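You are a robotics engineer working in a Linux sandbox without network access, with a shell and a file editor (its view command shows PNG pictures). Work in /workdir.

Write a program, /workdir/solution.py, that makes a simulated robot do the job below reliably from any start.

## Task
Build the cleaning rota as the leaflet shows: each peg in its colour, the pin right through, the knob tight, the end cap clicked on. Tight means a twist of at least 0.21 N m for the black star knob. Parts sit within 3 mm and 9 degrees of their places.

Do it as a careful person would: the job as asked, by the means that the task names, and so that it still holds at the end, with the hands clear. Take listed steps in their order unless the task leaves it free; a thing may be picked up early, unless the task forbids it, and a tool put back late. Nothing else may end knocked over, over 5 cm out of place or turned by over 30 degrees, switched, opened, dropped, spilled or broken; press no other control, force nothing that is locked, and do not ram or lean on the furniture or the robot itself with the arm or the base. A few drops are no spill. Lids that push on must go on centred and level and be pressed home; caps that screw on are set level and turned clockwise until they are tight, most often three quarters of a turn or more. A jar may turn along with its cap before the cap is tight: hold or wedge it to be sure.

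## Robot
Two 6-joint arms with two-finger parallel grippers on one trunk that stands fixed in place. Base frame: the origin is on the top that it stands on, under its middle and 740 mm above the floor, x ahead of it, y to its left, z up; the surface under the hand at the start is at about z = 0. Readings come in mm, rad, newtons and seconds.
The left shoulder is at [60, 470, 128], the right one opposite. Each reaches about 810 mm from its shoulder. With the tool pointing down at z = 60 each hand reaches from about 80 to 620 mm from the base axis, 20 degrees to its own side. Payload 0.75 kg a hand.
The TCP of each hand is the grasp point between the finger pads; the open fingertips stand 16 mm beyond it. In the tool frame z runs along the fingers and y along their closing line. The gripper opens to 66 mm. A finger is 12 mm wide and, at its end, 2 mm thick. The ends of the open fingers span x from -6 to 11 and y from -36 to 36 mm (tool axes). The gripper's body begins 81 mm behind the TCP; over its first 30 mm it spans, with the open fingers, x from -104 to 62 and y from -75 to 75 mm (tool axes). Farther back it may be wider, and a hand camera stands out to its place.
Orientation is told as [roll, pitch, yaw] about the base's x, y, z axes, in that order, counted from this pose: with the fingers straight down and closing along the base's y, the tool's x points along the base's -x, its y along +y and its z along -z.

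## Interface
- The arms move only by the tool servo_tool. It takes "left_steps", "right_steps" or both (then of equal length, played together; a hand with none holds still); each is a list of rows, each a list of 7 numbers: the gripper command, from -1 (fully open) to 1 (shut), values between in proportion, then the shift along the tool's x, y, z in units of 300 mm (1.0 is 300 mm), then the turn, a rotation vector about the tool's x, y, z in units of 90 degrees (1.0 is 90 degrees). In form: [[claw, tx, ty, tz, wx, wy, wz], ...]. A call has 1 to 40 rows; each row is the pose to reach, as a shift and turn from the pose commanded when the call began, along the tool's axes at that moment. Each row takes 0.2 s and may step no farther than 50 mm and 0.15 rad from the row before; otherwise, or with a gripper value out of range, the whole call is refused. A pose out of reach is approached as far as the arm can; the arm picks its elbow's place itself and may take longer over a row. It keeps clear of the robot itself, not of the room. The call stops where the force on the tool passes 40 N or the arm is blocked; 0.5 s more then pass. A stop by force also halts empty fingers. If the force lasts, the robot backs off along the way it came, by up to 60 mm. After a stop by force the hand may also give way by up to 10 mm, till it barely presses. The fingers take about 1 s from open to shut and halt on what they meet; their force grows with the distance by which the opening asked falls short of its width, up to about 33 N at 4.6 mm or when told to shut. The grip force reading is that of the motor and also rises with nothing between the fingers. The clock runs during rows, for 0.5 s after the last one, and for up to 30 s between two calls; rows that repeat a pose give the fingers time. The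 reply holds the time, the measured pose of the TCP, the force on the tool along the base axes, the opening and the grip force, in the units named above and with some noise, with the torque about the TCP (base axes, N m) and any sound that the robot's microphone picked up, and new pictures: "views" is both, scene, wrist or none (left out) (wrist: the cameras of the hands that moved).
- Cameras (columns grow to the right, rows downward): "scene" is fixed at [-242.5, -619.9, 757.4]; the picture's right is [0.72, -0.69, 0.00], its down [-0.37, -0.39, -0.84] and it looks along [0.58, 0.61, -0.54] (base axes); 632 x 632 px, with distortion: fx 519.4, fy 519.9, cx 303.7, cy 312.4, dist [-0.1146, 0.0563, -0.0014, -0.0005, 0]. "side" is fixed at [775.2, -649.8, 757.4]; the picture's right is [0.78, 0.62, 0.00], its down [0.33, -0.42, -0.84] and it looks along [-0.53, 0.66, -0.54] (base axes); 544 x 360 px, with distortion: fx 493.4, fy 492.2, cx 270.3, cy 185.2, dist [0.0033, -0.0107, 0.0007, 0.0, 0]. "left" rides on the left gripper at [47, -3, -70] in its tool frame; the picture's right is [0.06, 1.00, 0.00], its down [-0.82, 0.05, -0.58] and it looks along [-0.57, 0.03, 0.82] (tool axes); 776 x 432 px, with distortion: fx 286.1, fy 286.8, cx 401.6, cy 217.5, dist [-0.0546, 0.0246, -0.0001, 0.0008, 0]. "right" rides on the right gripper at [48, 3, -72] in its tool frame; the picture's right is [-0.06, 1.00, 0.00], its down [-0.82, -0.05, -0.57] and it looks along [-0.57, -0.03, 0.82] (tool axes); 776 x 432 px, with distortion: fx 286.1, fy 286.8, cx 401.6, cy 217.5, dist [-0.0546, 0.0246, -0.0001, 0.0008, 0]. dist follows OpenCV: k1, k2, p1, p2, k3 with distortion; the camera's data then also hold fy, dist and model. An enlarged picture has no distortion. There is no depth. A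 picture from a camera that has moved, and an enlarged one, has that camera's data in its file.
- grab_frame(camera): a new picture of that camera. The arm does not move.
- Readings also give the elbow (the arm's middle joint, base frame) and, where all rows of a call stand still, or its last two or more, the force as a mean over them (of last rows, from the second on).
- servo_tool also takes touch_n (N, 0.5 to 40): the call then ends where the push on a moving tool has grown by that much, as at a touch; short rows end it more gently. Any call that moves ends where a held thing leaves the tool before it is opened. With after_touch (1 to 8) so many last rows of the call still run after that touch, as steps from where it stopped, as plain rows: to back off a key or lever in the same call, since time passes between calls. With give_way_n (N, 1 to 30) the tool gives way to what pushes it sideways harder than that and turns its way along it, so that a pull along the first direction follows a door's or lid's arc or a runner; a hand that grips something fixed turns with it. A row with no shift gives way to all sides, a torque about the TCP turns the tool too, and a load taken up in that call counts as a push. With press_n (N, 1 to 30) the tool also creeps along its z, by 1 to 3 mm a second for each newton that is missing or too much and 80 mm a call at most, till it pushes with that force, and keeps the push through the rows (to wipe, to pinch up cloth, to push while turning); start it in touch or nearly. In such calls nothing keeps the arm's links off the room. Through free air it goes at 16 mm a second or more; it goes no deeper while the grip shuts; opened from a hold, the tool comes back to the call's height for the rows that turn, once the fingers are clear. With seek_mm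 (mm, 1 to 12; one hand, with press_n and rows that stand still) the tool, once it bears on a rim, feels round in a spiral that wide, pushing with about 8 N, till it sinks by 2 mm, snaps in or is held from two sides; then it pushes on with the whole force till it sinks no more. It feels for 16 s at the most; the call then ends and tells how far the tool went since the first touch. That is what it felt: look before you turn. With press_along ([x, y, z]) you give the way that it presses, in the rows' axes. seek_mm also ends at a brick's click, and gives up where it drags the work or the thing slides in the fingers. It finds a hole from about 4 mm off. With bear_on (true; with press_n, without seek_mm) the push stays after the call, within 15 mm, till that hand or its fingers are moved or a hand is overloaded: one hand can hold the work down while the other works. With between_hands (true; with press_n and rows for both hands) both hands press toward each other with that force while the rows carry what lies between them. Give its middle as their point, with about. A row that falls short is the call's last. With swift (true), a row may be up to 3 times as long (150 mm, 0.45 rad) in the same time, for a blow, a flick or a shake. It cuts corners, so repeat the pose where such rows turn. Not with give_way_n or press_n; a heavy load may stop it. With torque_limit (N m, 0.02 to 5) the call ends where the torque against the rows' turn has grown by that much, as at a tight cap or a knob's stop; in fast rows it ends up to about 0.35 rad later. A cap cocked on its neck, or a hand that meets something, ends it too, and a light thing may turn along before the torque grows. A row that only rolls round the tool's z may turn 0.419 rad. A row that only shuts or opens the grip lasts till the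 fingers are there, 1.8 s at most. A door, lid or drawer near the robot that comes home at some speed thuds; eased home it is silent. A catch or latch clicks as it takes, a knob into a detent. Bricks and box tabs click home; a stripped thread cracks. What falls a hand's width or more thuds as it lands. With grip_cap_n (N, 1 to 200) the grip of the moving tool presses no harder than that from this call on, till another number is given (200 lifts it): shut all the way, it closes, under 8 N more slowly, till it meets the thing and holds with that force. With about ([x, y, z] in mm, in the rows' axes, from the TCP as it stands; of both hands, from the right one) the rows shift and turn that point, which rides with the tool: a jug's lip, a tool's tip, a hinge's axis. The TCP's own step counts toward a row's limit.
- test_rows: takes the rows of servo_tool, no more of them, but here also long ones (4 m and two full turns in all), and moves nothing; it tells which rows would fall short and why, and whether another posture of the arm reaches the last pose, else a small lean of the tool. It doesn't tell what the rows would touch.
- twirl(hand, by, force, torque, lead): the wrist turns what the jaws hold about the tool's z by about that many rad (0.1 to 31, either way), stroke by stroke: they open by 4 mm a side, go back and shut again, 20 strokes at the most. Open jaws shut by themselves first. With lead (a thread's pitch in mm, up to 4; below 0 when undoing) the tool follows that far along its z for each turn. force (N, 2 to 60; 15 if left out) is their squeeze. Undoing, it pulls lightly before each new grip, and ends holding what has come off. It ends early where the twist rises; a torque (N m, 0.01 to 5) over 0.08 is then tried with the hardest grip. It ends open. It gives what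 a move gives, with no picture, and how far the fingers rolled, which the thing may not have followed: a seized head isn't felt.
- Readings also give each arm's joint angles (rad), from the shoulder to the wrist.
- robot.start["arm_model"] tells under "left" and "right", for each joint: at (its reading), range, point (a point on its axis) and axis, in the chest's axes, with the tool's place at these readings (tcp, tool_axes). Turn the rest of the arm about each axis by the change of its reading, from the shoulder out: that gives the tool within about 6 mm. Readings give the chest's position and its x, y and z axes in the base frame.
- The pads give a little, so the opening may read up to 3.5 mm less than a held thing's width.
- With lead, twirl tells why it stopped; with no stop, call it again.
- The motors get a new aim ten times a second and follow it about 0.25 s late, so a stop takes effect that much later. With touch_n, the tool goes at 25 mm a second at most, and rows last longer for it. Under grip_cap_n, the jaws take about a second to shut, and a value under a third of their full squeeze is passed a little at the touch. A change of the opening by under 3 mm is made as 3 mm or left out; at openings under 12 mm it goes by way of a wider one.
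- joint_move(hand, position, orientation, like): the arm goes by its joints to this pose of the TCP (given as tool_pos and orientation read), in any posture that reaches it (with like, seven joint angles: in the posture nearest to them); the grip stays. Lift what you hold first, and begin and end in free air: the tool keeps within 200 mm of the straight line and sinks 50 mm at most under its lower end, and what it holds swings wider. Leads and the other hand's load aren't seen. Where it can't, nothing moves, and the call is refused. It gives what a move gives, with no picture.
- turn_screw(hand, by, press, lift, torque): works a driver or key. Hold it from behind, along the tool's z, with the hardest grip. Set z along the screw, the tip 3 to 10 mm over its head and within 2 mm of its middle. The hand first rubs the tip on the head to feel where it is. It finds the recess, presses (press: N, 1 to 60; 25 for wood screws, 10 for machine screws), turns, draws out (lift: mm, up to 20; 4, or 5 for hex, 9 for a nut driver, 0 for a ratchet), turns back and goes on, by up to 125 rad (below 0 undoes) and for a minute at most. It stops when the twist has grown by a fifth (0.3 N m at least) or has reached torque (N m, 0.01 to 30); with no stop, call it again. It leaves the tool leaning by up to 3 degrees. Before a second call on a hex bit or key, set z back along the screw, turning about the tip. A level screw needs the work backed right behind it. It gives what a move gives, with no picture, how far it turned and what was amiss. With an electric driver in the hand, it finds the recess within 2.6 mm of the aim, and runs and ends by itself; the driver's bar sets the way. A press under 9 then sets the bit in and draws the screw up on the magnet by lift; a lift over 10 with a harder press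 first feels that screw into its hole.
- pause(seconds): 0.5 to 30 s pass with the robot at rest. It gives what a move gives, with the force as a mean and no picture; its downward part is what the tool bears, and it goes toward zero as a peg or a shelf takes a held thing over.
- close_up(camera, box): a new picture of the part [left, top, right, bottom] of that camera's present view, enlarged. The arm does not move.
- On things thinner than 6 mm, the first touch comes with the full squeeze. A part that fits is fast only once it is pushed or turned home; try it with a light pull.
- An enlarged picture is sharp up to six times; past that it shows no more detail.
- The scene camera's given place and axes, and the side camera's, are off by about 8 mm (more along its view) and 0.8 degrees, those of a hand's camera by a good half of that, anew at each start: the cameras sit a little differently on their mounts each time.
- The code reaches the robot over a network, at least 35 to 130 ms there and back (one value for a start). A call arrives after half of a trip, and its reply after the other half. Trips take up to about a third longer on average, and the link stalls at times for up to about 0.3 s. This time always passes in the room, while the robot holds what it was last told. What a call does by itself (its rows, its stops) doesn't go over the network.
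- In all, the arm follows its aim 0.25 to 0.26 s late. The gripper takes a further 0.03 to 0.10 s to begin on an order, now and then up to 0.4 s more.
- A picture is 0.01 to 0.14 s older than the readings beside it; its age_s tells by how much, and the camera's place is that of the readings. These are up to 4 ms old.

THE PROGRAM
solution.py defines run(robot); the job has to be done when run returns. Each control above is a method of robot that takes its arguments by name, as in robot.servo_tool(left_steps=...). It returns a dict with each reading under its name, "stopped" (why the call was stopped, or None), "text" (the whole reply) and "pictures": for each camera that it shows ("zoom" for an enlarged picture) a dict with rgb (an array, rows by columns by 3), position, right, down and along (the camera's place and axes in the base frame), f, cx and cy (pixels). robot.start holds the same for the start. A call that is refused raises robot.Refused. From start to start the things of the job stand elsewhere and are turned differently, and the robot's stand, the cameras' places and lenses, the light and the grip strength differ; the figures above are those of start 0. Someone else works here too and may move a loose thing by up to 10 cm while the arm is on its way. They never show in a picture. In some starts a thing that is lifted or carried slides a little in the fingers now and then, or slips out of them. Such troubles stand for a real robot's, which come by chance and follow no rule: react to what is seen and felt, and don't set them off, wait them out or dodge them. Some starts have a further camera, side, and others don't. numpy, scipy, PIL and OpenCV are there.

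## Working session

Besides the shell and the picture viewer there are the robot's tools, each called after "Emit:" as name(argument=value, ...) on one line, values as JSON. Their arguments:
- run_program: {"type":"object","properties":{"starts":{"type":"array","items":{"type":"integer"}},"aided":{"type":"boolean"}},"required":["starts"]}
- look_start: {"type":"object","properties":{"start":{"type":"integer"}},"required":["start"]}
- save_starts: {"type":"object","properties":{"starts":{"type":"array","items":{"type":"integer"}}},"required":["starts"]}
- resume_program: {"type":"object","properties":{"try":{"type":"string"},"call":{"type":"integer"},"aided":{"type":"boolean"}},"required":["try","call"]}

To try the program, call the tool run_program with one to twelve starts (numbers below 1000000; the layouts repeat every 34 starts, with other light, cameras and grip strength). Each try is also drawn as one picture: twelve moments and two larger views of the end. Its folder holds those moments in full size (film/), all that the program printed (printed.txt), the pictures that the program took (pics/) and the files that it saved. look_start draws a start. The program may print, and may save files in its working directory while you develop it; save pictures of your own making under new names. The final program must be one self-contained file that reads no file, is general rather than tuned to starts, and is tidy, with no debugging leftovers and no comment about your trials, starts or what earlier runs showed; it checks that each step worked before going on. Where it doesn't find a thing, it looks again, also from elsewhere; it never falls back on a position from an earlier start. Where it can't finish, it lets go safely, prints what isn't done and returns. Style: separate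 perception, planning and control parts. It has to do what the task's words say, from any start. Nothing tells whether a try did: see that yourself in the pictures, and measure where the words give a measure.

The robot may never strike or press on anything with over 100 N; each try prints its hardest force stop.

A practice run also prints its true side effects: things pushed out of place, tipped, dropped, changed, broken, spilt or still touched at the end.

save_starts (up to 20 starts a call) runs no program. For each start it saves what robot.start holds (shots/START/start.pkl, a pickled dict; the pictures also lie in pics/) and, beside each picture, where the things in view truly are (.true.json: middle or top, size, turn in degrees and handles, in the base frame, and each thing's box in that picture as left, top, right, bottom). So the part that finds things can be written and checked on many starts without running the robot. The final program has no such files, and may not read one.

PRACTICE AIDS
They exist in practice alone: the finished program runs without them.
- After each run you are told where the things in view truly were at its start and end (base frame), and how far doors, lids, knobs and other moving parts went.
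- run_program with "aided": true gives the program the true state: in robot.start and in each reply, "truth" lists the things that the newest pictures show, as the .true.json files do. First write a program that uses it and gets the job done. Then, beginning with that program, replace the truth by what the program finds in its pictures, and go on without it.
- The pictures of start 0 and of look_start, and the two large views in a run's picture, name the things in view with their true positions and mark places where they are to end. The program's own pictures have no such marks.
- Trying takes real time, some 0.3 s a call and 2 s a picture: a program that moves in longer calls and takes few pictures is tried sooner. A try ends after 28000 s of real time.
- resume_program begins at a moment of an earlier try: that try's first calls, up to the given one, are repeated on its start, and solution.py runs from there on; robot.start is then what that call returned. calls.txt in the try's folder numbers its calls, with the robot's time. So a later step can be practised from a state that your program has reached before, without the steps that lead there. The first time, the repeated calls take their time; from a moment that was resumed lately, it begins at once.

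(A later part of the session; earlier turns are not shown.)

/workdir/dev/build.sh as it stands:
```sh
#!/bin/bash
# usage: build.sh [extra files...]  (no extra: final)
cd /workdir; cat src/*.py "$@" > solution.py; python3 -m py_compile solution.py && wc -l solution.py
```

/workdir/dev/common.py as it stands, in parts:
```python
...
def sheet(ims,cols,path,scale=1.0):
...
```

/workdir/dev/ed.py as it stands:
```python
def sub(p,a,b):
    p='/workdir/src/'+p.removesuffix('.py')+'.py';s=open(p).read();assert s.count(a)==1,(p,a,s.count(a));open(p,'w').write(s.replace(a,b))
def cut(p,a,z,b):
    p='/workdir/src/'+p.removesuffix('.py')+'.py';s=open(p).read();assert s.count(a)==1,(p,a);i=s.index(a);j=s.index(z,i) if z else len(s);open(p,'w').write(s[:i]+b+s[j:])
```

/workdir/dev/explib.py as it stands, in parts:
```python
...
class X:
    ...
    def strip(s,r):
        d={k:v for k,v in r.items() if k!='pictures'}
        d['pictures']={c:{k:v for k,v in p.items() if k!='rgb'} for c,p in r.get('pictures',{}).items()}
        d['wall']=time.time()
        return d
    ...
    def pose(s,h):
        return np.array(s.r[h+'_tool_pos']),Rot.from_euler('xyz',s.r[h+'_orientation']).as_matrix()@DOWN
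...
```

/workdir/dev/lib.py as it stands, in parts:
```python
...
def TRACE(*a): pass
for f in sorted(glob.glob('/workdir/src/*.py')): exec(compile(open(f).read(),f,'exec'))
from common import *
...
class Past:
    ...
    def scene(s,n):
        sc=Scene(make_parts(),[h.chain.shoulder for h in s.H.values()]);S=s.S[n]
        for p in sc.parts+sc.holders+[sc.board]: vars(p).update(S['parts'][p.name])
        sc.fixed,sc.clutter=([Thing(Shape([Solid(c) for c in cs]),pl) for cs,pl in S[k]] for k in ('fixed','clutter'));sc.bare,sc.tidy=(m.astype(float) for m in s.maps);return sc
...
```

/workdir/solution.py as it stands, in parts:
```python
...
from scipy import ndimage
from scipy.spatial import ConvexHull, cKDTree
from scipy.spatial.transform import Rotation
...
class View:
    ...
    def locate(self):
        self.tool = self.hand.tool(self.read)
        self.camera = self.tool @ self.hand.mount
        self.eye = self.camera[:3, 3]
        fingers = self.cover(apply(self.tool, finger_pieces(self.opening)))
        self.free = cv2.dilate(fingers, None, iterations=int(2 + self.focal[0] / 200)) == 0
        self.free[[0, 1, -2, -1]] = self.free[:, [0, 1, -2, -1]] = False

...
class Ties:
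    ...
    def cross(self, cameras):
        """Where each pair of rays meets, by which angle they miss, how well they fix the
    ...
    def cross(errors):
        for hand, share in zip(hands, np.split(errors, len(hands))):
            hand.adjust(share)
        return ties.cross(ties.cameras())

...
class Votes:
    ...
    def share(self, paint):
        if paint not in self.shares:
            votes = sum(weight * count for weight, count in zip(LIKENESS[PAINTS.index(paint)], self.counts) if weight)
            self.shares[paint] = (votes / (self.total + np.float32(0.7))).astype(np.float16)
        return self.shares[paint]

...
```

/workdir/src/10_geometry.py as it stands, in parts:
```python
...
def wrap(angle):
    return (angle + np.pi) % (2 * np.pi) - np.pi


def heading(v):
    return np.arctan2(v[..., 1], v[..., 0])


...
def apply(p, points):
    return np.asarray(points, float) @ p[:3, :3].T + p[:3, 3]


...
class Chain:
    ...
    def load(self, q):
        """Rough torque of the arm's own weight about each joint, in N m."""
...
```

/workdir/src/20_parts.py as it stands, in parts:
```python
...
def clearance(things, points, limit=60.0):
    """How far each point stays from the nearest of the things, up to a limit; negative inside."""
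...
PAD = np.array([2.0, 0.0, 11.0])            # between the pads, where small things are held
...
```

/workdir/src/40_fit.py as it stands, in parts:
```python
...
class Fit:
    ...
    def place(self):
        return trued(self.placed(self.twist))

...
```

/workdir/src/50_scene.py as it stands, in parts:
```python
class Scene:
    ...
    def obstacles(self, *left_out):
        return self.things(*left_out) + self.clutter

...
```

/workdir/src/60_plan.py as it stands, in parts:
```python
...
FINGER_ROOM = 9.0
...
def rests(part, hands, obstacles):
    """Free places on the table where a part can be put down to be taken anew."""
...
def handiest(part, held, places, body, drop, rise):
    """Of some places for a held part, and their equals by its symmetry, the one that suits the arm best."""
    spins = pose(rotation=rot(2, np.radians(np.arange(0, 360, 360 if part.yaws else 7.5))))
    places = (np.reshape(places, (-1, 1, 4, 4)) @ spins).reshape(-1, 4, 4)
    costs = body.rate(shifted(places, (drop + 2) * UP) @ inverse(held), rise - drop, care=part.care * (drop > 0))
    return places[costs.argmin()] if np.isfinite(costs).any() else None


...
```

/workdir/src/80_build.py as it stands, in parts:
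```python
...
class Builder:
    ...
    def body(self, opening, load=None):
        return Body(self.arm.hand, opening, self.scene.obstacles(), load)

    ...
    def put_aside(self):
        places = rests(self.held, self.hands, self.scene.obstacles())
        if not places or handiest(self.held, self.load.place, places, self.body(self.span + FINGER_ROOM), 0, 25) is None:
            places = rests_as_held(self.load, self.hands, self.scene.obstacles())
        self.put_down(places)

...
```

```bash
cd /workdir; cat src/30_views.py src/35_colour.py src/45_votes.py src/70_arm.py
```

```text
# ======================================================================================
# Perception: hand cameras and their calibration
# ======================================================================================

class HandModel:
    """Where a hand and its camera truly are for given joint readings."""

    SPREAD = np.r_[np.radians([1, 0.5, 0.5, 2.5, 1.5, 2.5]), np.radians([0, 0.02, 0.05, 0.1, 0.1, 0]),
                   3, 3, 6, np.radians([0.35, 0.35, 0.35]), 2, 2, 1, np.radians([0.4, 0.4, 0])]

    def __init__(self, chain, mount):
        self.chain, self.given_mount = chain, mount
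        self.adjust(np.zeros(len(self.SPREAD)))

    def adjust(self, errors):
        """Takes the errors of joints, sag, camera mount and arm base, in units of SPREAD."""
        self.errors = errors
        self.offset, self.sag, shift, turn, slide, lean = np.split(errors * self.SPREAD, [6, 12, 15, 18, 21])
        self.mount = self.given_mount @ pose(shift, rot_of(turn))
        self.base = turned(pose(slide), rot_of(lean), self.chain.shoulder)

    def tool(self, angles):
        return self.base @ self.chain.forward(angles + self.offset + self.sag * self.chain.load(angles))

    def camera(self, angles):
        return self.tool(angles) @ self.mount

    def as_read(self, shift):
        """A true shift, in the axes that the readings are given in."""
        return shift @ self.base[:3, :3] @ rot(2, self.offset[0])

    def solve(self, tool):
        angles = self.chain.solve(inverse(self.base) @ tool) - self.offset
        return angles - self.sag * self.chain.load(angles)


class View:
    """One undistorted picture of a hand's camera, with the readings it was taken at."""

    def __init__(self, picture, hand, read, opening):
        self.hand, self.read, self.opening, self.exposure = hand, read, opening, 1.0
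        self.focal = np.array([picture["f"], picture.get("fy", picture["f"])])
        self.centre = np.array([picture["cx"], picture["cy"]]) - 0.5
        self.rgb = np.ascontiguousarray(picture["rgb"], np.uint8)
        self.size = np.array(self.rgb.shape[1::-1])
        if picture.get("dist") is not None:
            lens = np.vstack([np.c_[np.diag(self.focal), self.centre], UP])
            maps = cv2.initUndistortRectifyMap(lens, np.array(picture["dist"], float), None, lens,
                                               tuple(self.size), cv2.CV_32FC1)
            self.rgb = cv2.remap(self.rgb, *maps, cv2.INTER_CUBIC, borderMode=cv2.BORDER_REPLICATE)
        self.locate()

    def locate(self):
        self.tool = self.hand.tool(self.read)
        self.camera = self.tool @ self.hand.mount
        self.eye = self.camera[:3, 3]
        fingers = self.cover(apply(self.tool, finger_pieces(self.opening)))
        self.free = cv2.dilate(fingers, None, iterations=int(2 + self.focal[0] / 200)) == 0
        self.free[[0, 1, -2, -1]] = self.free[:, [0, 1, -2, -1]] = False

    def cover(self, pieces):
        """The mask of the pixels that show these convex pieces."""
        mask = np.zeros(self.rgb.shape[:2], np.uint8)
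        for corners in pieces:
            cv2.fillConvexPoly(mask, cv2.convexHull(np.rint(self.project(corners)).astype(np.int32)), 1)
        return mask

    def specks(self):
        """Rays, sizes and descriptors of the small marks in the picture."""
        sift = cv2.SIFT_create(900, contrastThreshold=0.025, enable_precise_upscale=True)
        keys, marks = sift.detectAndCompute(cv2.cvtColor(self.rgb, cv2.COLOR_RGB2GRAY),
                                            self.free.astype(np.uint8))
        spots = np.array([(*key.pt, key.size) for key in keys]).reshape(-1, 3)
        small = spots[:, 2] < 10
        rays = self.local_rays(spots[small, :2])
        return rays, spots[small, 2] * rays[:, 2] ** 1.5, unit(np.sqrt(marks[small])) if keys else None

    def edges(self):
        """For each pixel, its edge's doubled direction, scaled up to 127 by how plain the edge is."""
        tones = np.log(cv2.GaussianBlur(self.rgb.astype(np.float32), (0, 0), 0.7) + 30)
        tones += tones - tones.mean(2, keepdims=True)
        dx, dy = (cv2.Sobel(tones, -1, *order, scale=1 / 8) for order in ((1, 0), (0, 1)))
        doubled = np.dstack([(dx * dx - dy * dy).sum(2), (2 * dx * dy).sum(2)])
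        size = length(doubled)
        return (127 * doubled / (cv2.dilate(size, None) * 0.3 + size * 0.7 + 0.05 ** 2)[..., None]).astype(np.int8)

    def labels(self):
        return name_colours(self.rgb, self.hand.table * self.exposure)

    def shows(self, middle, radius):
        """About how much of a ball is in the picture and clear of the fingers."""
        around = middle + radius * np.vstack([np.zeros(3), np.eye(3), -np.eye(3)]) * 0.7
        return (read_at(self.free, self.project(around)) & (self.depth(around) > 30)).mean()

    def depth(self, points):
        return (points - self.eye) @ self.camera[:3, 2]

    def project(self, points):
        local = (points - self.eye) @ self.camera[:3, :3]
        return local[..., :2] / np.maximum(local[..., 2:], 5.0) * self.focal + self.centre

    def local_rays(self, pixels):
        flat = (pixels - self.centre) / self.focal
        return unit(np.concatenate([flat, np.ones(flat.shape[:-1] + (1,))], -1))

    def at_height(self, pixels, z):
        rays = self.local_rays(pixels) @ self.camera[:3, :3].T
        return self.eye + rays * (z - self.eye[2]) / np.minimum(rays[..., 2:], -0.05)


class Ties:
    """Pairs of rays from two views that show the same speck of texture."""

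    def __init__(self, views):
        self.views = views
        specks = [(k, *view.specks) for k, view in enumerate(views) if len(view.specks[0]) > 10]
        found = []
        for (a, rays_a, sizes_a, marks_a), (b, rays_b, sizes_b, marks_b) in itertools.combinations(specks, 2):
            if 30 < length(views[a].eye - views[b].eye) < 600:
                gap = 1 - marks_a @ marks_b.T
                best, (first, second) = gap.argmin(1), np.partition(gap, 1, axis=1)[:, :2].T
                good = (first < 0.55 * second) & (gap.argmin(0)[best] == np.arange(len(best)))
                found.append((np.tile([a, b], (good.sum(), 1)),
                              np.stack([rays_a[good], rays_b[best[good]]], 1),
                              sizes_a[good] / sizes_b[best[good]]))
        self.which, self.rays, self.growth = map(np.concatenate, zip(*found))

    def cameras(self):
        return np.array([view.hand.camera(view.read) for view in self.views])

    def cross(self, cameras):
        """Where each pair of rays meets, by which angle they miss, how well they fix the
        point's height (rad per mm) and whether the point is believable."""
        eyes = cameras[self.which, :3, 3]
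        a, b = np.einsum("nkij,nkj->kni", cameras[self.which, :3, :3], self.rays)
        base, normal = eyes[:, 1] - eyes[:, 0], np.cross(a, b)
        off_a, off_b = np.cross(base, a), np.cross(base, b)
        miss = (base * normal).sum(1) / np.hypot(length(off_a), length(off_b))
        far_a, far_b = ((off * normal).sum(1) / (normal ** 2).sum(1) for off in (off_b, off_a))
        points = (eyes.sum(1) + far_a[:, None] * a + far_b[:, None] * b) / 2
        sound = ((np.minimum(far_a, far_b) > 100) & (np.maximum(far_a, far_b) < 900) & (points[:, 2] > -80)
                 & (abs(np.log(abs(self.growth * far_a / far_b))) < 0.55))
        return points, miss, length(normal) / np.hypot(far_a, far_b), sound


def calibrate(hands, views, board=None):
    """Fits the hand models so that all views agree with each other and with the height of the
    board's sheet. Returns the points that the views share."""
    ties, nudge = Ties(views), 1e-3

    def cross(errors):
        for hand, share in zip(hands, np.split(errors, len(hands))):
            hand.adjust(share)
        return ties.cross(ties.cameras())

    errors = np.concatenate([hand.errors for hand in hands])
    for scale in np.geomspace(0.05 if board is None else 0.004, 0.001, 7):
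        points, miss, grip, sound = cross(errors)
        level = sound & (abs(points[:, 2] - BOARD_TOP) < 8) & (board is not None)
        if board is not None:
            level &= (abs(apply(inverse(board), points)[:, :2]) < 105).all(1)
        tries = [cross(errors + step) for step in nudge * np.eye(len(errors) + 1)[:, 1:]]
        tries = np.array([np.r_[t[1][sound], (grip * (t[0][:, 2] - BOARD_TOP))[level]] for t in tries])
        slopes, change = (tries[1:] - tries[0]) / nudge, 0 * errors
        for _ in range(12):
            weighted = slopes * 0.2 * scale ** 2 / (scale ** 2 + (tries[0] + change @ slopes) ** 2) ** 2
            change = -np.linalg.solve(weighted @ slopes.T + np.eye(len(errors)), weighted @ tries[0] + errors)
        errors = errors + change
    points, miss, grip, sound = cross(errors)
    for view in views:
        view.locate()
    return points[sound & (abs(miss) < 0.0015) & (grip > 3e-4)]

# ======================================================================================
# Perception: colours
# ======================================================================================

PAINTS = COLOURS + ["grey", "table", "wood", "teal", "cream", "steel", "ink", None]
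# How much a pixel that is named by one paint speaks for another; plain paints show as mere edges.
ALIKE = {"white": {"grey": 0.8}, "black": {"grey": 0.6}, "cream": {"white": 1, "grey": 0.8},
         "steel": {"white": 1, "grey": 1, "black": 0.7, "wood": 0.4}, "orange": {"wood": 0.3}, "wood": {"orange": 0.6},
         "teal": {"blue": 0.5, "black": 0.6}}
LIKENESS = np.array([[ALIKE.get(a, {}).get(b, a == b) for b in PAINTS] for a in PAINTS], np.float32)
PLAIN = np.array([paint in ("ink", None) for paint in PAINTS])
UNPAINTED = PLAIN + 0.6 * np.array([paint == "steel" for paint in PAINTS])
SHADE = np.array([{"ink": 1, "cream": -1}.get(paint, 0) for paint in PAINTS])


def name_colours(rgb, table):
    """The paint of each pixel, judged against the colour that the table has for this camera."""
    balance = (np.array([0.915, 1.0, 0.885]) / table).astype(np.float32)
    red, green, blue = cv2.split(cv2.GaussianBlur(rgb * balance, (0, 0), 0.8))
    light = (red + green + blue) / 3
    warm, sunny = (red - green) / (light + 0.15), ((red + green) / 2 - blue) / (light + 0.15)
    depth, hue = cv2.cartToPolar(warm, sunny, angleInDegrees=True)
    faded = light / (light + 0.15)
    in_the_open = np.hypot(warm + 0.1 * faded, 0.7 * (sunny - 0.09 * faded)) < 0.055 * faded
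    lit_by_wood = np.hypot(warm + 0.058 * faded, 0.5 * (sunny - 0.165 * faded)) < 0.033 * faded
    rules = [("white", rgb.min(2) > 235),
             ("table", (in_the_open | lit_by_wood) & (light > 0.22)),
             ("black", (depth < 0.18) & (light < 0.55)),
             ("grey", (depth < 0.18) & (light < 0.95)),
             ("white", depth < 0.18),
             ("red", ((hue < 40) | (hue > 345)) & (depth > 0.3)),
             ("orange", (hue < 64) & (depth > 0.72)),
             ("yellow", (hue > 70) & (hue < 115) & (depth > 0.48)),
             ("wood", (hue < 115) | (hue > 345)),
             ("green", hue < 190), ("teal", hue < 233), ("blue", hue < 272)]
    return np.select([rule for _, rule in rules], [PAINTS.index(paint) for paint, _ in rules],
                     PAINTS.index("purple")).astype(np.uint8)


def table_colour(views):
    """The commonest colour where these views meet the table."""
    pixels, colours = np.mgrid[4:views[0].size[0]:8, 4:views[0].size[1]:8].reshape(2, -1).T, []
    for view in views:
        x, y, _ = view.at_height(pixels, 0).T
        on_table = (x > 0) & (x < 480) & (y > -380) & (y < 750) & read_at(view.free, pixels)
        colours.append(read_at(cv2.blur(view.rgb, (5, 5)), pixels[on_table]))
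    colours = np.vstack(colours).astype(float)
    colours = colours[(colours.min(1) > 50) & (colours.max(1) < 245)]
    tints = np.log(colours[:, ::2] / colours[:, 1:2])
    greenish = tints.sum(1) < np.percentile(tints.sum(1), 50)
    for reach in (0.1, 0.06, 0.04):
        greenish = length(tints - np.median(tints[greenish], 0)) < reach
    return np.median(colours[greenish], 0)


def read_at(image, pixels):
    """The image's values at the nearest pixels."""
    column, row = np.moveaxis(np.rint(pixels).astype(int), -1, 0)
    return image[row.clip(0, image.shape[0] - 1), column.clip(0, image.shape[1] - 1)]


# ======================================================================================
# Perception: searching the table
# ======================================================================================

def from_above(points):
    """How points lie in the picture of a camera high above the origin."""
    return points[:, :2] * [1, -1] / (1 - points[:, 2:] / 5000)


class Votes:
    """For each cell of the space just above the table, how many views see each paint there."""

    CORNER, CELL, SIZE = np.array([-120.0, -510.0, 0.0]), np.array([3.0, 3.0, 4.0]), (290, 470, 16)

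    def __init__(self, views):
        self.views, self.counts = views, np.zeros((PAINTS.index("cream"), *self.SIZE), np.uint8)
        for view in views:
            labels = np.where(view.free, view.labels + 1, 0).astype(np.uint8)
            lens = np.vstack([np.c_[np.diag(view.focal), view.centre], UP]) @ view.camera[:3, :3].T
            near = length(self.spots(0) - view.eye) < 1.9 * view.eye[2]
            for level in range(self.SIZE[2]):
                corner = self.CORNER + level * self.CELL * UP - view.eye
                mapping = lens @ np.c_[np.diag(self.CELL)[:, [1, 0]], corner]
                seen = near * cv2.warpPerspective(labels, mapping, self.SIZE[1::-1],
                                                  flags=cv2.INTER_NEAREST | cv2.WARP_INVERSE_MAP)
                cells = np.nonzero(seen)
                self.counts[(seen[cells] - 1, *cells, level)] += 1
        self.total, self.shares = self.counts.sum(0, np.uint8), {}

    def spots(self, z):
        return np.dstack([*np.indices(self.SIZE[:2]), np.zeros(self.SIZE[:2])]) * self.CELL + self.CORNER + z * UP

    def share(self, paint):
        if paint not in self.shares:
            votes = sum(weight * count for weight, count in zip(LIKENESS[PAINTS.index(paint)], self.counts) if weight)
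            self.shares[paint] = (votes / (self.total + np.float32(0.7))).astype(np.float16)
        return self.shares[paint]

    def heights(self):
        """How high things may stand, given that no view sees the table through them."""
        return self.CELL[2] * np.cumprod((self.share("table") < 0.15) & (self.total > 0), 2, np.uint8).sum(2)

    @classmethod
    def cells(cls, points):
        return np.rint((points - cls.CORNER) / cls.CELL).astype(int)

    @classmethod
    def read(cls, field, point):
        """The value that a map of the table, or of the space above it, has nearest to a point."""
        return field[tuple(cls.cells(point).clip(0, np.subtract(cls.SIZE, 1))[:field.ndim])]

    @classmethod
    def footprint(cls, pieces):
        mask = np.zeros(cls.SIZE[:2], np.uint8)
        for corners in pieces:
            cv2.fillConvexPoly(mask, cv2.convexHull(cls.cells(corners)[:, 1::-1].astype(np.int32)), 1)
        return mask > 0

    def guesses(self, shape, posture, ground, odds):
        """The likeliest places of a shape in a posture, best first, as (merit, place). The ground gives
        the height of what it may rest on, and is NaN where it cannot be; the odds weigh each spot."""
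        inset = max(2.5, shape.radius / 20)
        points, tangents, paints = shape.rims(posture, from_above, 2.5 * inset)
        points, inward, paints = (a[~PLAIN[paints]] for a in (points, unit(np.cross(UP, tangents)), paints))
        main = np.bincount(paints).argmax()
        spots = self.blots(PAINTS[main], points[paints == main], ground)
        even = np.ptp(length(points[paints == main, :2])) < 1 and shape.radius < 50
        yaws = np.linspace(0, 2 * np.pi, 1 if even else int(3 * shape.radius / inset), endpoint=False)
        merits, strides = np.zeros((len(spots), len(yaws)), np.float32), np.array(self.total.strides)
        starts = (self.cells(spots) @ strides)[:, None]
        for sign, step in ((1, inset), (-1, -1.6 * inset)):
            for probe, paint in zip(points + step * inward - 0.5 * UP, paints):
                reach = self.cells(rot(2, yaws) @ probe + self.CORNER) @ strides
                merits += sign / len(points) * self.share(PAINTS[paint]).take(starts + reach, mode="clip")
        merits *= odds[tuple(self.cells(spots).T[:2])][:, None]
        found = []
        while len(found) < 6 and merits.max(initial=0) > 0.05:
            spot, turn = np.unravel_index(merits.argmax(), merits.shape)
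            found.append((merits[spot, turn], pose(spots[spot], rot(2, yaws[turn])) @ posture))
            merits[np.outer(length(spots - spots[spot]) < shape.radius, np.cos(yaws - yaws[turn]) > -0.5)] = 0
        return found

    def blots(self, paint, rim, ground):
        """The spots on the ground over which the paint gathers in about the size of a rim."""
        spots, size = self.spots(np.nan_to_num(ground)[..., None]), length(rim[:, :2]).mean()
        level = self.cells(spots + rim[:, 2].mean() * UP)[..., 2:].clip(0, self.SIZE[2] - 1)
        blot = np.take_along_axis(self.share(paint), level, 2)[..., 0].astype(np.float32) * (ground >= 0)
        blot = ndimage.uniform_filter(ndimage.maximum_filter(blot, 3), int(size / 2)) * (ground >= 0)
        hopeful = (blot > 0.2) & (blot > 0.8 * ndimage.maximum_filter(blot, int(size / 2)))
        inside = ndimage.minimum_filter(np.ones_like(hopeful), int(size), mode="constant")
        return spots[ndimage.binary_dilation(hopeful, iterations=2) & inside & (ground >= 0)]


# ======================================================================================
# Control: one arm
# ======================================================================================

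def reachable(angles):
    if not np.isfinite(angles).all():
        raise Setback("the pose is out of reach")
    return np.asarray(angles)


class Arm:
    """Drives one arm. Each joint sags under its load and trails its aim by a band of friction; the arm
    keeps track of where in that band each joint stands (slack) and aims past the goal accordingly."""

    WIDE = 66.0

    def __init__(self, robot, side):
        self.robot, self.side, self.sounds = robot, side, ""
        self.chain = Chain(robot.start["arm_model"][side], robot.start["chest position"])
        self.note(robot.start)
        picture = robot.start["pictures"][side]
        axes = Rotation.from_matrix(np.c_[picture["right"], picture["down"], picture["along"]])
        camera = pose(picture["position"], axes.as_matrix())
        self.hand = HandModel(self.chain, inverse(self.chain.forward(self.angles)) @ camera)
        self.aim, self.slack, self.asked_opening = self.aim_for(self.angles), np.zeros(6), self.WIDE
        self.lack, self.glides = np.zeros(6), 0

    def note(self, reply):
        self.reply = reply  # DEV
        self.opening, self.push = reply[self.side + "_width"], reply[self.side + "_ft_force"][2]
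        self.sounds += str(reply.get("heard") or "")
        self.angles = self.chain.read(*(reply[f"{self.side}_{key}"]
                                        for key in ("joint angles", "tool_pos", "orientation")))

    @property
    def tool(self):
        return self.hand.tool(self.angles)

    def band(self, angles):
        by_load = np.array([0, 1.4, 1.3, 0, 1.15, 0]) * abs(self.chain.load(angles))
        return 1e-3 * (np.array([2.2, 2, 1.85, 2.5, 2.9, 2.3]) + by_load)

    def aim_for(self, angles, slack=0.0):
        """What to aim at so that the joints come to rest at these angles."""
        return angles - 1e-3 * np.array([0, 2.4, 1.8, 3, 6, 0]) * self.chain.load(angles) + slack * self.band(angles)

    def rows(self, aims):
        steps = inverse(self.chain.forward(self.aim)) @ self.chain.forward(np.array(aims))
        claw = np.full(len(aims), 1 - 2 * min(self.asked_opening / self.WIDE, 1))
        return np.c_[claw, steps[:, :3, 3] / 300, vector_of(steps[:, :3, :3]) / (np.pi / 2)].round(7).tolist()

    def send(self, control, aims, **arguments):
        """Gives the robot an order that leads through these aims. Returns whether a torque limit ended it."""
        try:
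            reply = control(**arguments)
        except self.robot.Refused as refusal:
            raise Setback(refusal) from refusal
        self.note(reply)
        if stop := reply["stopped"] or "the arm fell short" * ("out of reach" in reply["text"]):
            TRACE("STOP", stop)  # DEV
            self.aim, self.slack = self.aim_for(self.angles), np.zeros(6)
            if "torque_limit" in arguments and "torque" in stop:
                return True
            raise Setback(stop)
        for aim in aims:
            self.aim, self.slack = aim, np.clip(self.slack + (aim - self.aim) / self.band(aim), -1, 1)
        return False

    def play(self, aims, **options):
        """Sends the arm through these joint aims, one to a row. Returns whether a torque limit ended it."""
        batches = np.split(reachable(aims), range(20, len(aims), 20))
        return any(self.send(self.robot.servo_tool, batch, **{self.side + "_steps": self.rows(batch)}, **options)
                   for batch in batches)

    def glide(self, tool, point):
        """One short step down, made by the joints, which ends more exactly than a row. An order that
        turns the tool scatters more, so the later steps only bring one point of the tool to its place.
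        From step to step, the arm learns what its aims lack."""
        def eased(new, old):
            return new if turns else shifted(old, apply(new, point) - apply(old, point))

        def outcome():
            pull = self.chain.solve(order) - self.lack - self.aim_for(self.angles)
            return self.angles + pull - np.clip(pull, -band, band)

        turns = self.glides < 3 or length(vector_of(tool[:3, :3] @ self.tool[:3, :3].T)) > 0.02
        goal, ahead = reachable(self.hand.solve(shifted(eased(tool, self.tool), np.outer([0, -20], UP))))
        slack, band = np.clip((ahead - self.angles) / 1.2e-3, -1, 1), self.band(goal)
        order = eased(self.chain.forward(self.aim_for(goal, slack) + self.lack), self.chain.forward(self.aim))
        for _ in range(2):
            order = shifted(order, 0.7 * (apply(tool, point) - apply(self.hand.tool(outcome()), point)))
        aim, expected, like = reachable(self.chain.solve(order)), outcome(), np.zeros(7)
        like[Chain.JOINTS] = aim * self.chain.sign
        self.send(self.robot.joint_move, [aim], hand=self.side, position=order[:3, 3].tolist(), like=like.tolist(),
                  orientation=Rotation.from_matrix(order[:3, :3] @ TOOL_DOWN).as_euler("xyz").tolist())
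        self.glides += 1
        self.lack += (expected - self.angles) / min(self.glides, 8)

    def look(self):
        reply = self.robot.servo_tool(**{self.side + "_steps": self.rows([self.aim])}, views="wrist")
        self.note(reply)
        return View(reply["pictures"][self.side], self.hand, self.angles, self.opening)

    def close_up(self, view, point):
        """An enlarged view of what the latest view shows round a point."""
        half = view.size // 6
        middle = view.project(point).clip(half, view.size - half).astype(int)
        left, top, right, bottom = box = np.r_[middle - half, middle + half].tolist()
        picture = self.robot.close_up(camera=self.side, box=box)["pictures"]["zoom"]
        enlarged = View(picture, self.hand, self.angles, self.opening)
        enlarged.exposure = enlarged.rgb.mean() / view.rgb[top:bottom, left:right].mean()
        return enlarged

    def set_fingers(self, opening):
        self.asked_opening = opening
        self.play([self.aim] * 2)

    def ease(self):
        """Stops pressing on whatever the hand touches."""
        self.play([self.aim_for(self.angles)] * 2)
        self.slack = np.zeros(6)

    def roll(self, angle, sink=0.0, **options):
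        """Turns the last joint, while the tool sinks by so much."""
        change = np.linalg.solve(self.chain.jacobian(self.angles), [0, 0, -sink, 0, 0, 0]) + [0, 0, 0, 0, 0, angle]
        return self.play(self.aim + np.outer(np.linspace(0.05, 1, 20), change), **options)

    def travel(self, route):
        """Follows straight lines between joint waypoints through free air, easing in and out."""
        path = [self.angles]
        for goal in reachable(route):
            tools = self.chain.forward(np.linspace(path[-1], goal, 11))
            steps = inverse(tools[:-1]) @ tools[1:]
            count = 10 * max(length(steps[:, :3, 3]).max() / 34, length(vector_of(steps[:, :3, :3])).max() / 0.105)
            path += list(np.linspace(path[-1], goal, int(count) + 2)[1:])
        path = [(2 * path[0] + path[1]) / 3, *path[1:-1], (path[-2] + 3 * path[-1]) / 4, path[-1], path[-1]]
        last, way, slack, aims = self.angles, np.zeros(6), self.slack, []
        for angles in path:
            moves = abs(angles - last) > 1e-3
            way, last = np.where(moves, np.sign(angles - last), way), np.where(moves, angles, last)
            slack = np.clip(slack + way, -1, 1)
            aims.append(self.aim_for(last, slack))
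        self.play(aims)
        self.aim, self.lack, self.glides = self.aim_for(self.angles, self.slack), np.zeros(6), 0

    def straight(self, shift, point, count):
        """Poses to aim at, none of them turned, that move a point of the tool in equal steps."""
        angles, slack, goals = self.angles, self.slack, [self.chain.forward(self.aim)]
        for _ in range(count):
            band, jacobian = self.band(angles), self.chain.jacobian(angles, point)
            per_mm, order = np.linalg.inv(jacobian)[:, :3], np.zeros(3)
            for _ in range(40):
                pull = slack * band + per_mm @ order
                moved = pull - np.clip(pull, -band, band)
                order += 0.7 * (self.hand.as_read(shift) / count - jacobian[:3] @ moved)
            angles, slack = angles + moved, (pull - moved) / band
            goals.append(shifted(goals[-1], order))
        return goals

    def slide(self, shift, point=PAD, step=12.0):
        """Moves a point of the tool along a straight line, as far as the arm reaches."""
        start, *goals = self.straight(shift, point, int(length(shift) / step) + 1)
        # The motors ignore a row of about a millimetre, so a small one goes by a detour.
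        order = (goals[-1] - start)[:3, 3]
        detour = [shifted(start, -1.4 * unit(order))] if length(order) < 1.4 else []
        aims = [aim for aim in self.chain.solve(np.array(detour + goals)) if self.chain.stretch(aim) < 0.997]
        if aims:
            self.play(aims + aims[-1:])

    def approach(self, point, target):
        """Slides a point of the tool slowly to a target. A sideways miss as small as the arm's own
        scatter is corrected only in part. Returns what is left to go."""
        miss = target - apply(self.tool, point)
        share = 1 - 0.2 / (0.2 + length(miss[:2]) ** 2)
        self.slide(miss * [share, share, 1], point, 4)
        return target - apply(self.tool, point)
```

```bash
cd /workdir/dev; grep -n "wrap(\|cKDTree" ../src/*.py trace.py xlib.py lib.py res.py | cut -c1-120; cat > e_.py <<'E'
from ed import *
sub('00_head','ConvexHull, cKDTree','ConvexHull')
sub('30_views','''with each other and with the height of the
    board's sheet. Returns the points that the views share."""''','''with each other and with the height of the board's sheet."""''')
sub('30_views','''    points, miss, grip, sound = cross(errors)
    for view in views:
        view.locate()
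    return points[sound & (abs(miss) < 0.0015) & (grip > 3e-4)]
''','''    cross(errors)
    for view in views:
        view.locate()
''')
sub('30_views','''        points, miss, grip, sound = cross(errors)
        level =''','''        points, _, grip, sound = cross(errors)
        level =''')
E
python3 e_.py; cat > final.py <<'E'
"""Builds the final solution.py: the sources without their DEV lines; reports unused names and long lines."""
import ast,glob,re,collections
s='\n\n\n'.join(''.join(l for l in open(f) if not l.rstrip().endswith('# DEV')).strip('\n') for f in sorted(glob.glob('/workdir/src/*.py')))+'\n'
s=re.sub(r'\n{4,}','\n\n\n',s);open('/workdir/solution.py','w').write(s);t=ast.parse(s)
words=collections.Counter(re.findall(r'[A-Za-z_]\w*',s));defs=set()
for n in ast.walk(t):
    if isinstance(n,(ast.FunctionDef,ast.ClassDef)): defs.add(n.name)
    if isinstance(n,ast.Name) and isinstance(n.ctx,ast.Store): defs.add(n.id)
    if isinstance(n,ast.Attribute) and isinstance(n.ctx,ast.Store): defs.add(n.attr)
    if isinstance(n,ast.alias): defs.add(n.asname or n.name)
    if isinstance(n,ast.FunctionDef):
        st={m.id for m in ast.walk(n) if isinstance(m,ast.Name) and isinstance(m.ctx,ast.Store)}|{a.arg for a in n.args.args};ld={m.id for m in ast.walk(n) if isinstance(m,ast.Name) and isinstance(m.ctx,ast.Load)}
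        if st-ld-{'_','self'}: print('unused in',n.name,st-ld-{'_','self'})
print('once:',[d for d in defs if words[d]<2]);print('long:',[(i+1,len(l)) for i,l in enumerate(s.split('\n')) if len(l)>120]);print(len(s.split('\n')),'lines',[w for w in ('TRACE','truth','DEV','STATE','RESUME') if w in s])
E
python3 final.py; wc -c trace.py xlib.py; cat trace.py | cut -c1-220
```

```text
../src/00_head.py:11:from scipy.spatial import ConvexHull, cKDTree
../src/10_geometry.py:18:def wrap(angle):
once: ['wrap']
long: [(1069, 122), (1332, 121), (1861, 121)]
2102 lines []
4914 trace.py
2183 xlib.py
7097 total

import pickle as _pk, time as _tm, traceback as _tb, os as _os, resource as _rs
from PIL import Image as _Im
TAG = ['']
_T = open('trace.txt', 'w'); _N = [0]; _ST = {}; _FITS = []
def _draw(fit, v, size=256):
    m = apply(fit.place, fit.shape.middle); c = v.project(m); r = min(330, max(20, 1.5*fit.shape.radius*v.focal[0]/max(v.depth(m), 30))); k = size/2/r
    c = np.clip(c, [r*.5, r*.5], v.size-r*.5)
    im = cv2.warpAffine(v.rgb, np.array([[k, 0, size/2-k*c[0]], [0, k, size/2-k*c[1]]]), (size, size), flags=cv2.INTER_CUBIC)
    for p in v.project(Outline(fit.shape, fit.place, v, fit.screens).points): cv2.circle(im, tuple(int(a) for a in np.rint((p-c)*k+size/2)), 0 if k < 1.5 else 1, (255, 0, 255), -1)
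    return im
def _fmt(a):
    if isinstance(a, Fit):
        _N[0] += 1
        if a.views:
            im = _draw(a, a.views[-1]); cv2.putText(im, '%d %.2f' % (_N[0], a.score), (3, 14), 0, 0.5, (0, 255, 255)); _FITS.append((_N[0], cv2.imencode('.jpg', im)[1], a.guess, a.place, [getattr(v, 'call', 0) for v in a
        return '#%d s%.2f v%.2f' % (_N[0], a.score, a.seen)
    if isinstance(a, (float, np.floating)): return '%.1f' % a
    if isinstance(a, np.ndarray): return '['+' '.join('%.1f' % x for x in a.ravel()).replace('-0.0', '0').replace(' 0.0', ' 0')+']'
    return str(a)
def TRACE(*a): _T.write('%d %s\n' % (len(LOG.log)-1, ' '.join(map(_fmt, a)))); _T.flush()
def _plain(th): return [s.corners for s in th.shape.solids], th.place
def STATE(b):
    sc = b.scene
    _ST[len(LOG.log)-1] = _pk.loads(_pk.dumps(dict(call=len(LOG.log)-1, arm=b.arms.index(b.arm),
        arms=[dict(aim=a.aim, slack=a.slack, asked_opening=a.asked_opening) for a in b.arms],
        load=b.load and (b.held.name, b.load.place), hands=[(h.errors, getattr(h, 'table', None)) for h in b.hands],
        parts={p.name: {k: v for k, v in vars(p).items() if k in ('place', 'score', 'built', 'done', 'handled', 'refuted', 'setbacks', 'clicked')} for p in sc.parts+sc.holders+[sc.board]},
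        fixed=[_plain(t) for t in sc.fixed], clutter=[_plain(t) for t in sc.clutter])))
    _ST['maps'] = sc.bare, sc.tidy
    return 't%.0f cpu%.0f' % (b.arm.reply['t'], _tm.process_time())
def RESUME(b):
    if _RES is None: return False
    S, maps = _RES['state'], _RES['maps']; sc = b.scene
    for a, d, (e, t) in zip(b.arms, S['arms'], S['hands']): a.note(LOG.now); vars(a).update(d); a.hand.adjust(e); a.hand.table = t
    b.arm = b.arms[S['arm']]
    for p in sc.parts+sc.holders+[sc.board]: vars(p).update(S['parts'][p.name])
    sc.fixed, sc.clutter = ([Thing(Shape([Solid(c) for c in cs]), pl) for cs, pl in S[k]] for k in ('fixed', 'clutter'))
    if S.get('load'): b.held = sc.named[S['load'][0]]; b.load = Load(b.held.shape, S['load'][1]); b.span = b.held.width
    b.calibrated = True; b.surveys = 1
    if not _RES.get('survey'):
        def skip():
            del b.survey, b.free_hand
            if b.held: b.insert(b.held)
        b.survey = skip; b.free_hand = lambda: None
    sc.foreign = Votes.footprint([t.shape.corners for t in sc.clutter if t.middle[1] < -120])
    sc.bare, sc.tidy = (m.astype(float) for m in maps)
    return True
_B = []; _bi = Builder.__init__
def _binit(s, *a): _bi(s, *a); _B.append(s)
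Builder.__init__ = _binit
_vi = View.__init__
def _vinit(s, *a): _vi(s, *a); s.call = len(LOG.log)-1
View.__init__ = _vinit
class _Log:
    def __init__(s, robot):
        s._r = robot; s.now = s.start = robot.start; s.Refused = robot.Refused
        if _RES: s.start = _RES['start']
        s.log = [('start', {}, s._strip(s.start), '')]
    def _strip(s, r):
        d = {k: v for k, v in r.items() if k != 'pictures'}
        d['pictures'] = {c: {k: v for k, v in p.items() if k != 'rgb'} for c, p in r.get('pictures', {}).items()}
        d['wall'] = _tm.time(); d['cpu'] = _tm.process_time()
        return d
    def __getattr__(s, name):
        f = getattr(s._r, name)
        def g(**kw):
            if _B: STATE(_B[0])
            r = f(**kw); s.log.append((name, kw, s._strip(r), TAG[0]))
            for k in r:
                if 'sound' in k or 'hear' in k: TRACE('SOUND', r[k])
            return r
        return g
_run = run
def run(robot):
    global LOG, _RES
    _RES = None
    if robot.start['t'] > 1:
        import base64, zlib
        _RES = _pk.loads(zlib.decompress(base64.b64decode(_RESUME[min(_RESUME, key=lambda k: length(np.subtract(k, [*robot.start["left_tool_pos"], *robot.start["right_tool_pos"], robot.start["t"]])))])))
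    LOG = _Log(robot)
    try: _run(LOG)
    except Exception: print(_tb.format_exc()[-400:]); TRACE('CRASH', _tb.format_exc())
    finally:
        TRACE('END cpu %.0f mem %d' % (_tm.process_time(), _rs.getrusage(0).ru_maxrss/1024))
        _pk.dump(LOG.log, open('log.pkl', 'wb')); _ST['maps'] = [m.astype(np.float16) for m in _ST['maps']]; _pk.dump(_ST, open('state.pkl', 'wb')); _pk.dump(_FITS, open('fits.pkl', 'wb'))
```

```bash
cd /workdir/dev; sed -n '1069p;1332p;1861p' ../solution.py; ls ../runs/*/state.pkl | wc -l; df -h /workdir | tail -1; cat ev.py | cut -c1-250
```

```text
            if 0.3 < place[2, 2] < 0.95 and clearance(set(others) - set(self.fixed), apply(place, top.corners)).min() > 6:
        self.poses = pose(spots + part.lead * upright[..., 0] - turns @ PAD - self.backs[:, None] * turns[..., 2], turns)
        if not places or handiest(self.held, self.load.place, places, self.body(self.span + FINGER_ROOM), 0, 25) is None:
91
/dev/vda        252G  4.7G   77G   6% /
import sys,pickle,re,numpy as np
def short(n):
    w=n.split();return w[0] if 'room' in n else w[-1]
for run in sys.argv[1:]:
    L=pickle.load(open(f'/workdir/runs/{run}/log.pkl','rb'));T={}
    for l in open(f'/workdir/runs/{run}/trace.txt'):
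        m=re.match(r'(\d+) ([A-Z].*)',l)
        if m: T.setdefault(int(m[1]),[]).append(m[2])
    last={};cur='';print('==',run,end='');prev=''
    for n,(name,kw,r,tag) in enumerate(L):
        o=[]
        for t in r.get('truth',[]):
            k=short(t['name']);v=np.r_[t['centre'],t['yaw'],t['tilt']]
            if k in last and k!=cur:
                d=v-last[k][1];d[3]=(d[3]+180)%360-180
                if abs(d[:3]).max()>(2.5 if k in('disc','board') else 5) or (k in('disc','board') and abs(d[3])>1.5): o.append('%s(%d) %s'%(k,n-last[k][0],' '.join('%d'%x for x in d)))
                elif k in('disc','board'): last[k]=(n,last[k][1]);continue
            last[k]=(n,v)
        if o:
            h='right' if 'right_steps' in kw or kw.get('hand')=='right' else 'left'
            print('\n   %d [%s z%.0f w%.0f]'%(n,h[0],r[h+'_tool_pos'][2],r[h+'_width']),'; '.join(o),end='');prev='e'
        for s in T.get(n,[]):
            w=s.split()
            if w[0]=='BALK': print(' B%d'%n,end='')
            elif 'torque grew' in s or s.endswith('snap'): print(' T' if w[0]=='STOP' else ' snap',end='')
            elif w[0] in('SETBACK','STOP','SOUND','CRASH','END') or 'UNCONF' in s:
                print('\n%d %s'%(n,s[:75]),end='');prev='e'
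                if w[0]=='SETBACK': cur=''
            elif w[0]!='SURVEY':
                cur=w[0].lower();w=[x for x in w if x!='PEG']
                if prev=='p' and abs(float(w[2]))<20 and cur not in('knob','plate','cap'): print(' '+cur[:2],end='');continue
                print(('\n' if prev!='p' else ' | ')+'%d %s %s%.0f%s'%(n,cur,w[1][0].upper(),float(w[2]),'>'*('relay' in s)),end='');prev='p'
    print()
```

```bash
cd /workdir/dev; cat > e_.py <<'E'
from ed import *
cut('10_geometry','def wrap(angle):','def heading','')
sub('50_scene','''            if 0.3 < place[2, 2] < 0.95 and clearance(set(others) - set(self.fixed), apply(place, top.corners)).min() > 6:
                odds /= 2       # it would lean on nothing
''','''            leans = 0.3 < place[2, 2] < 0.95
            if leans and clearance(set(others) - set(self.fixed), apply(place, top.corners)).min() > 6:
                odds /= 2       # it would lean on nothing
''')
sub('60_plan','''        self.poses = pose(spots + part.lead * upright[..., 0] - turns @ PAD - self.backs[:, None] * turns[..., 2], turns)
''','''        pads = spots + part.lead * upright[..., 0] - self.backs[:, None] * turns[..., 2]
        self.poses = pose(pads - turns @ PAD, turns)
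''')
sub('80_build','''        places = rests(self.held, self.hands, self.scene.obstacles())
        if not places or handiest(self.held, self.load.place, places, self.body(self.span + FINGER_ROOM), 0, 25) is None:
''','''        places, body = rests(self.held, self.hands, self.scene.obstacles()), self.body(self.span + FINGER_ROOM)
        if not places or handiest(self.held, self.load.place, places, body, 0, 25) is None:
''')
E
python3 e_.py; python3 final.py; cd ..; bash dev/build.sh dev/trace.py dev/xlib.py; rm -rf /tmp/src048; cp -r src /tmp/src048
```

```text
once: []
long: []
2100 lines []
2246 solution.py
```

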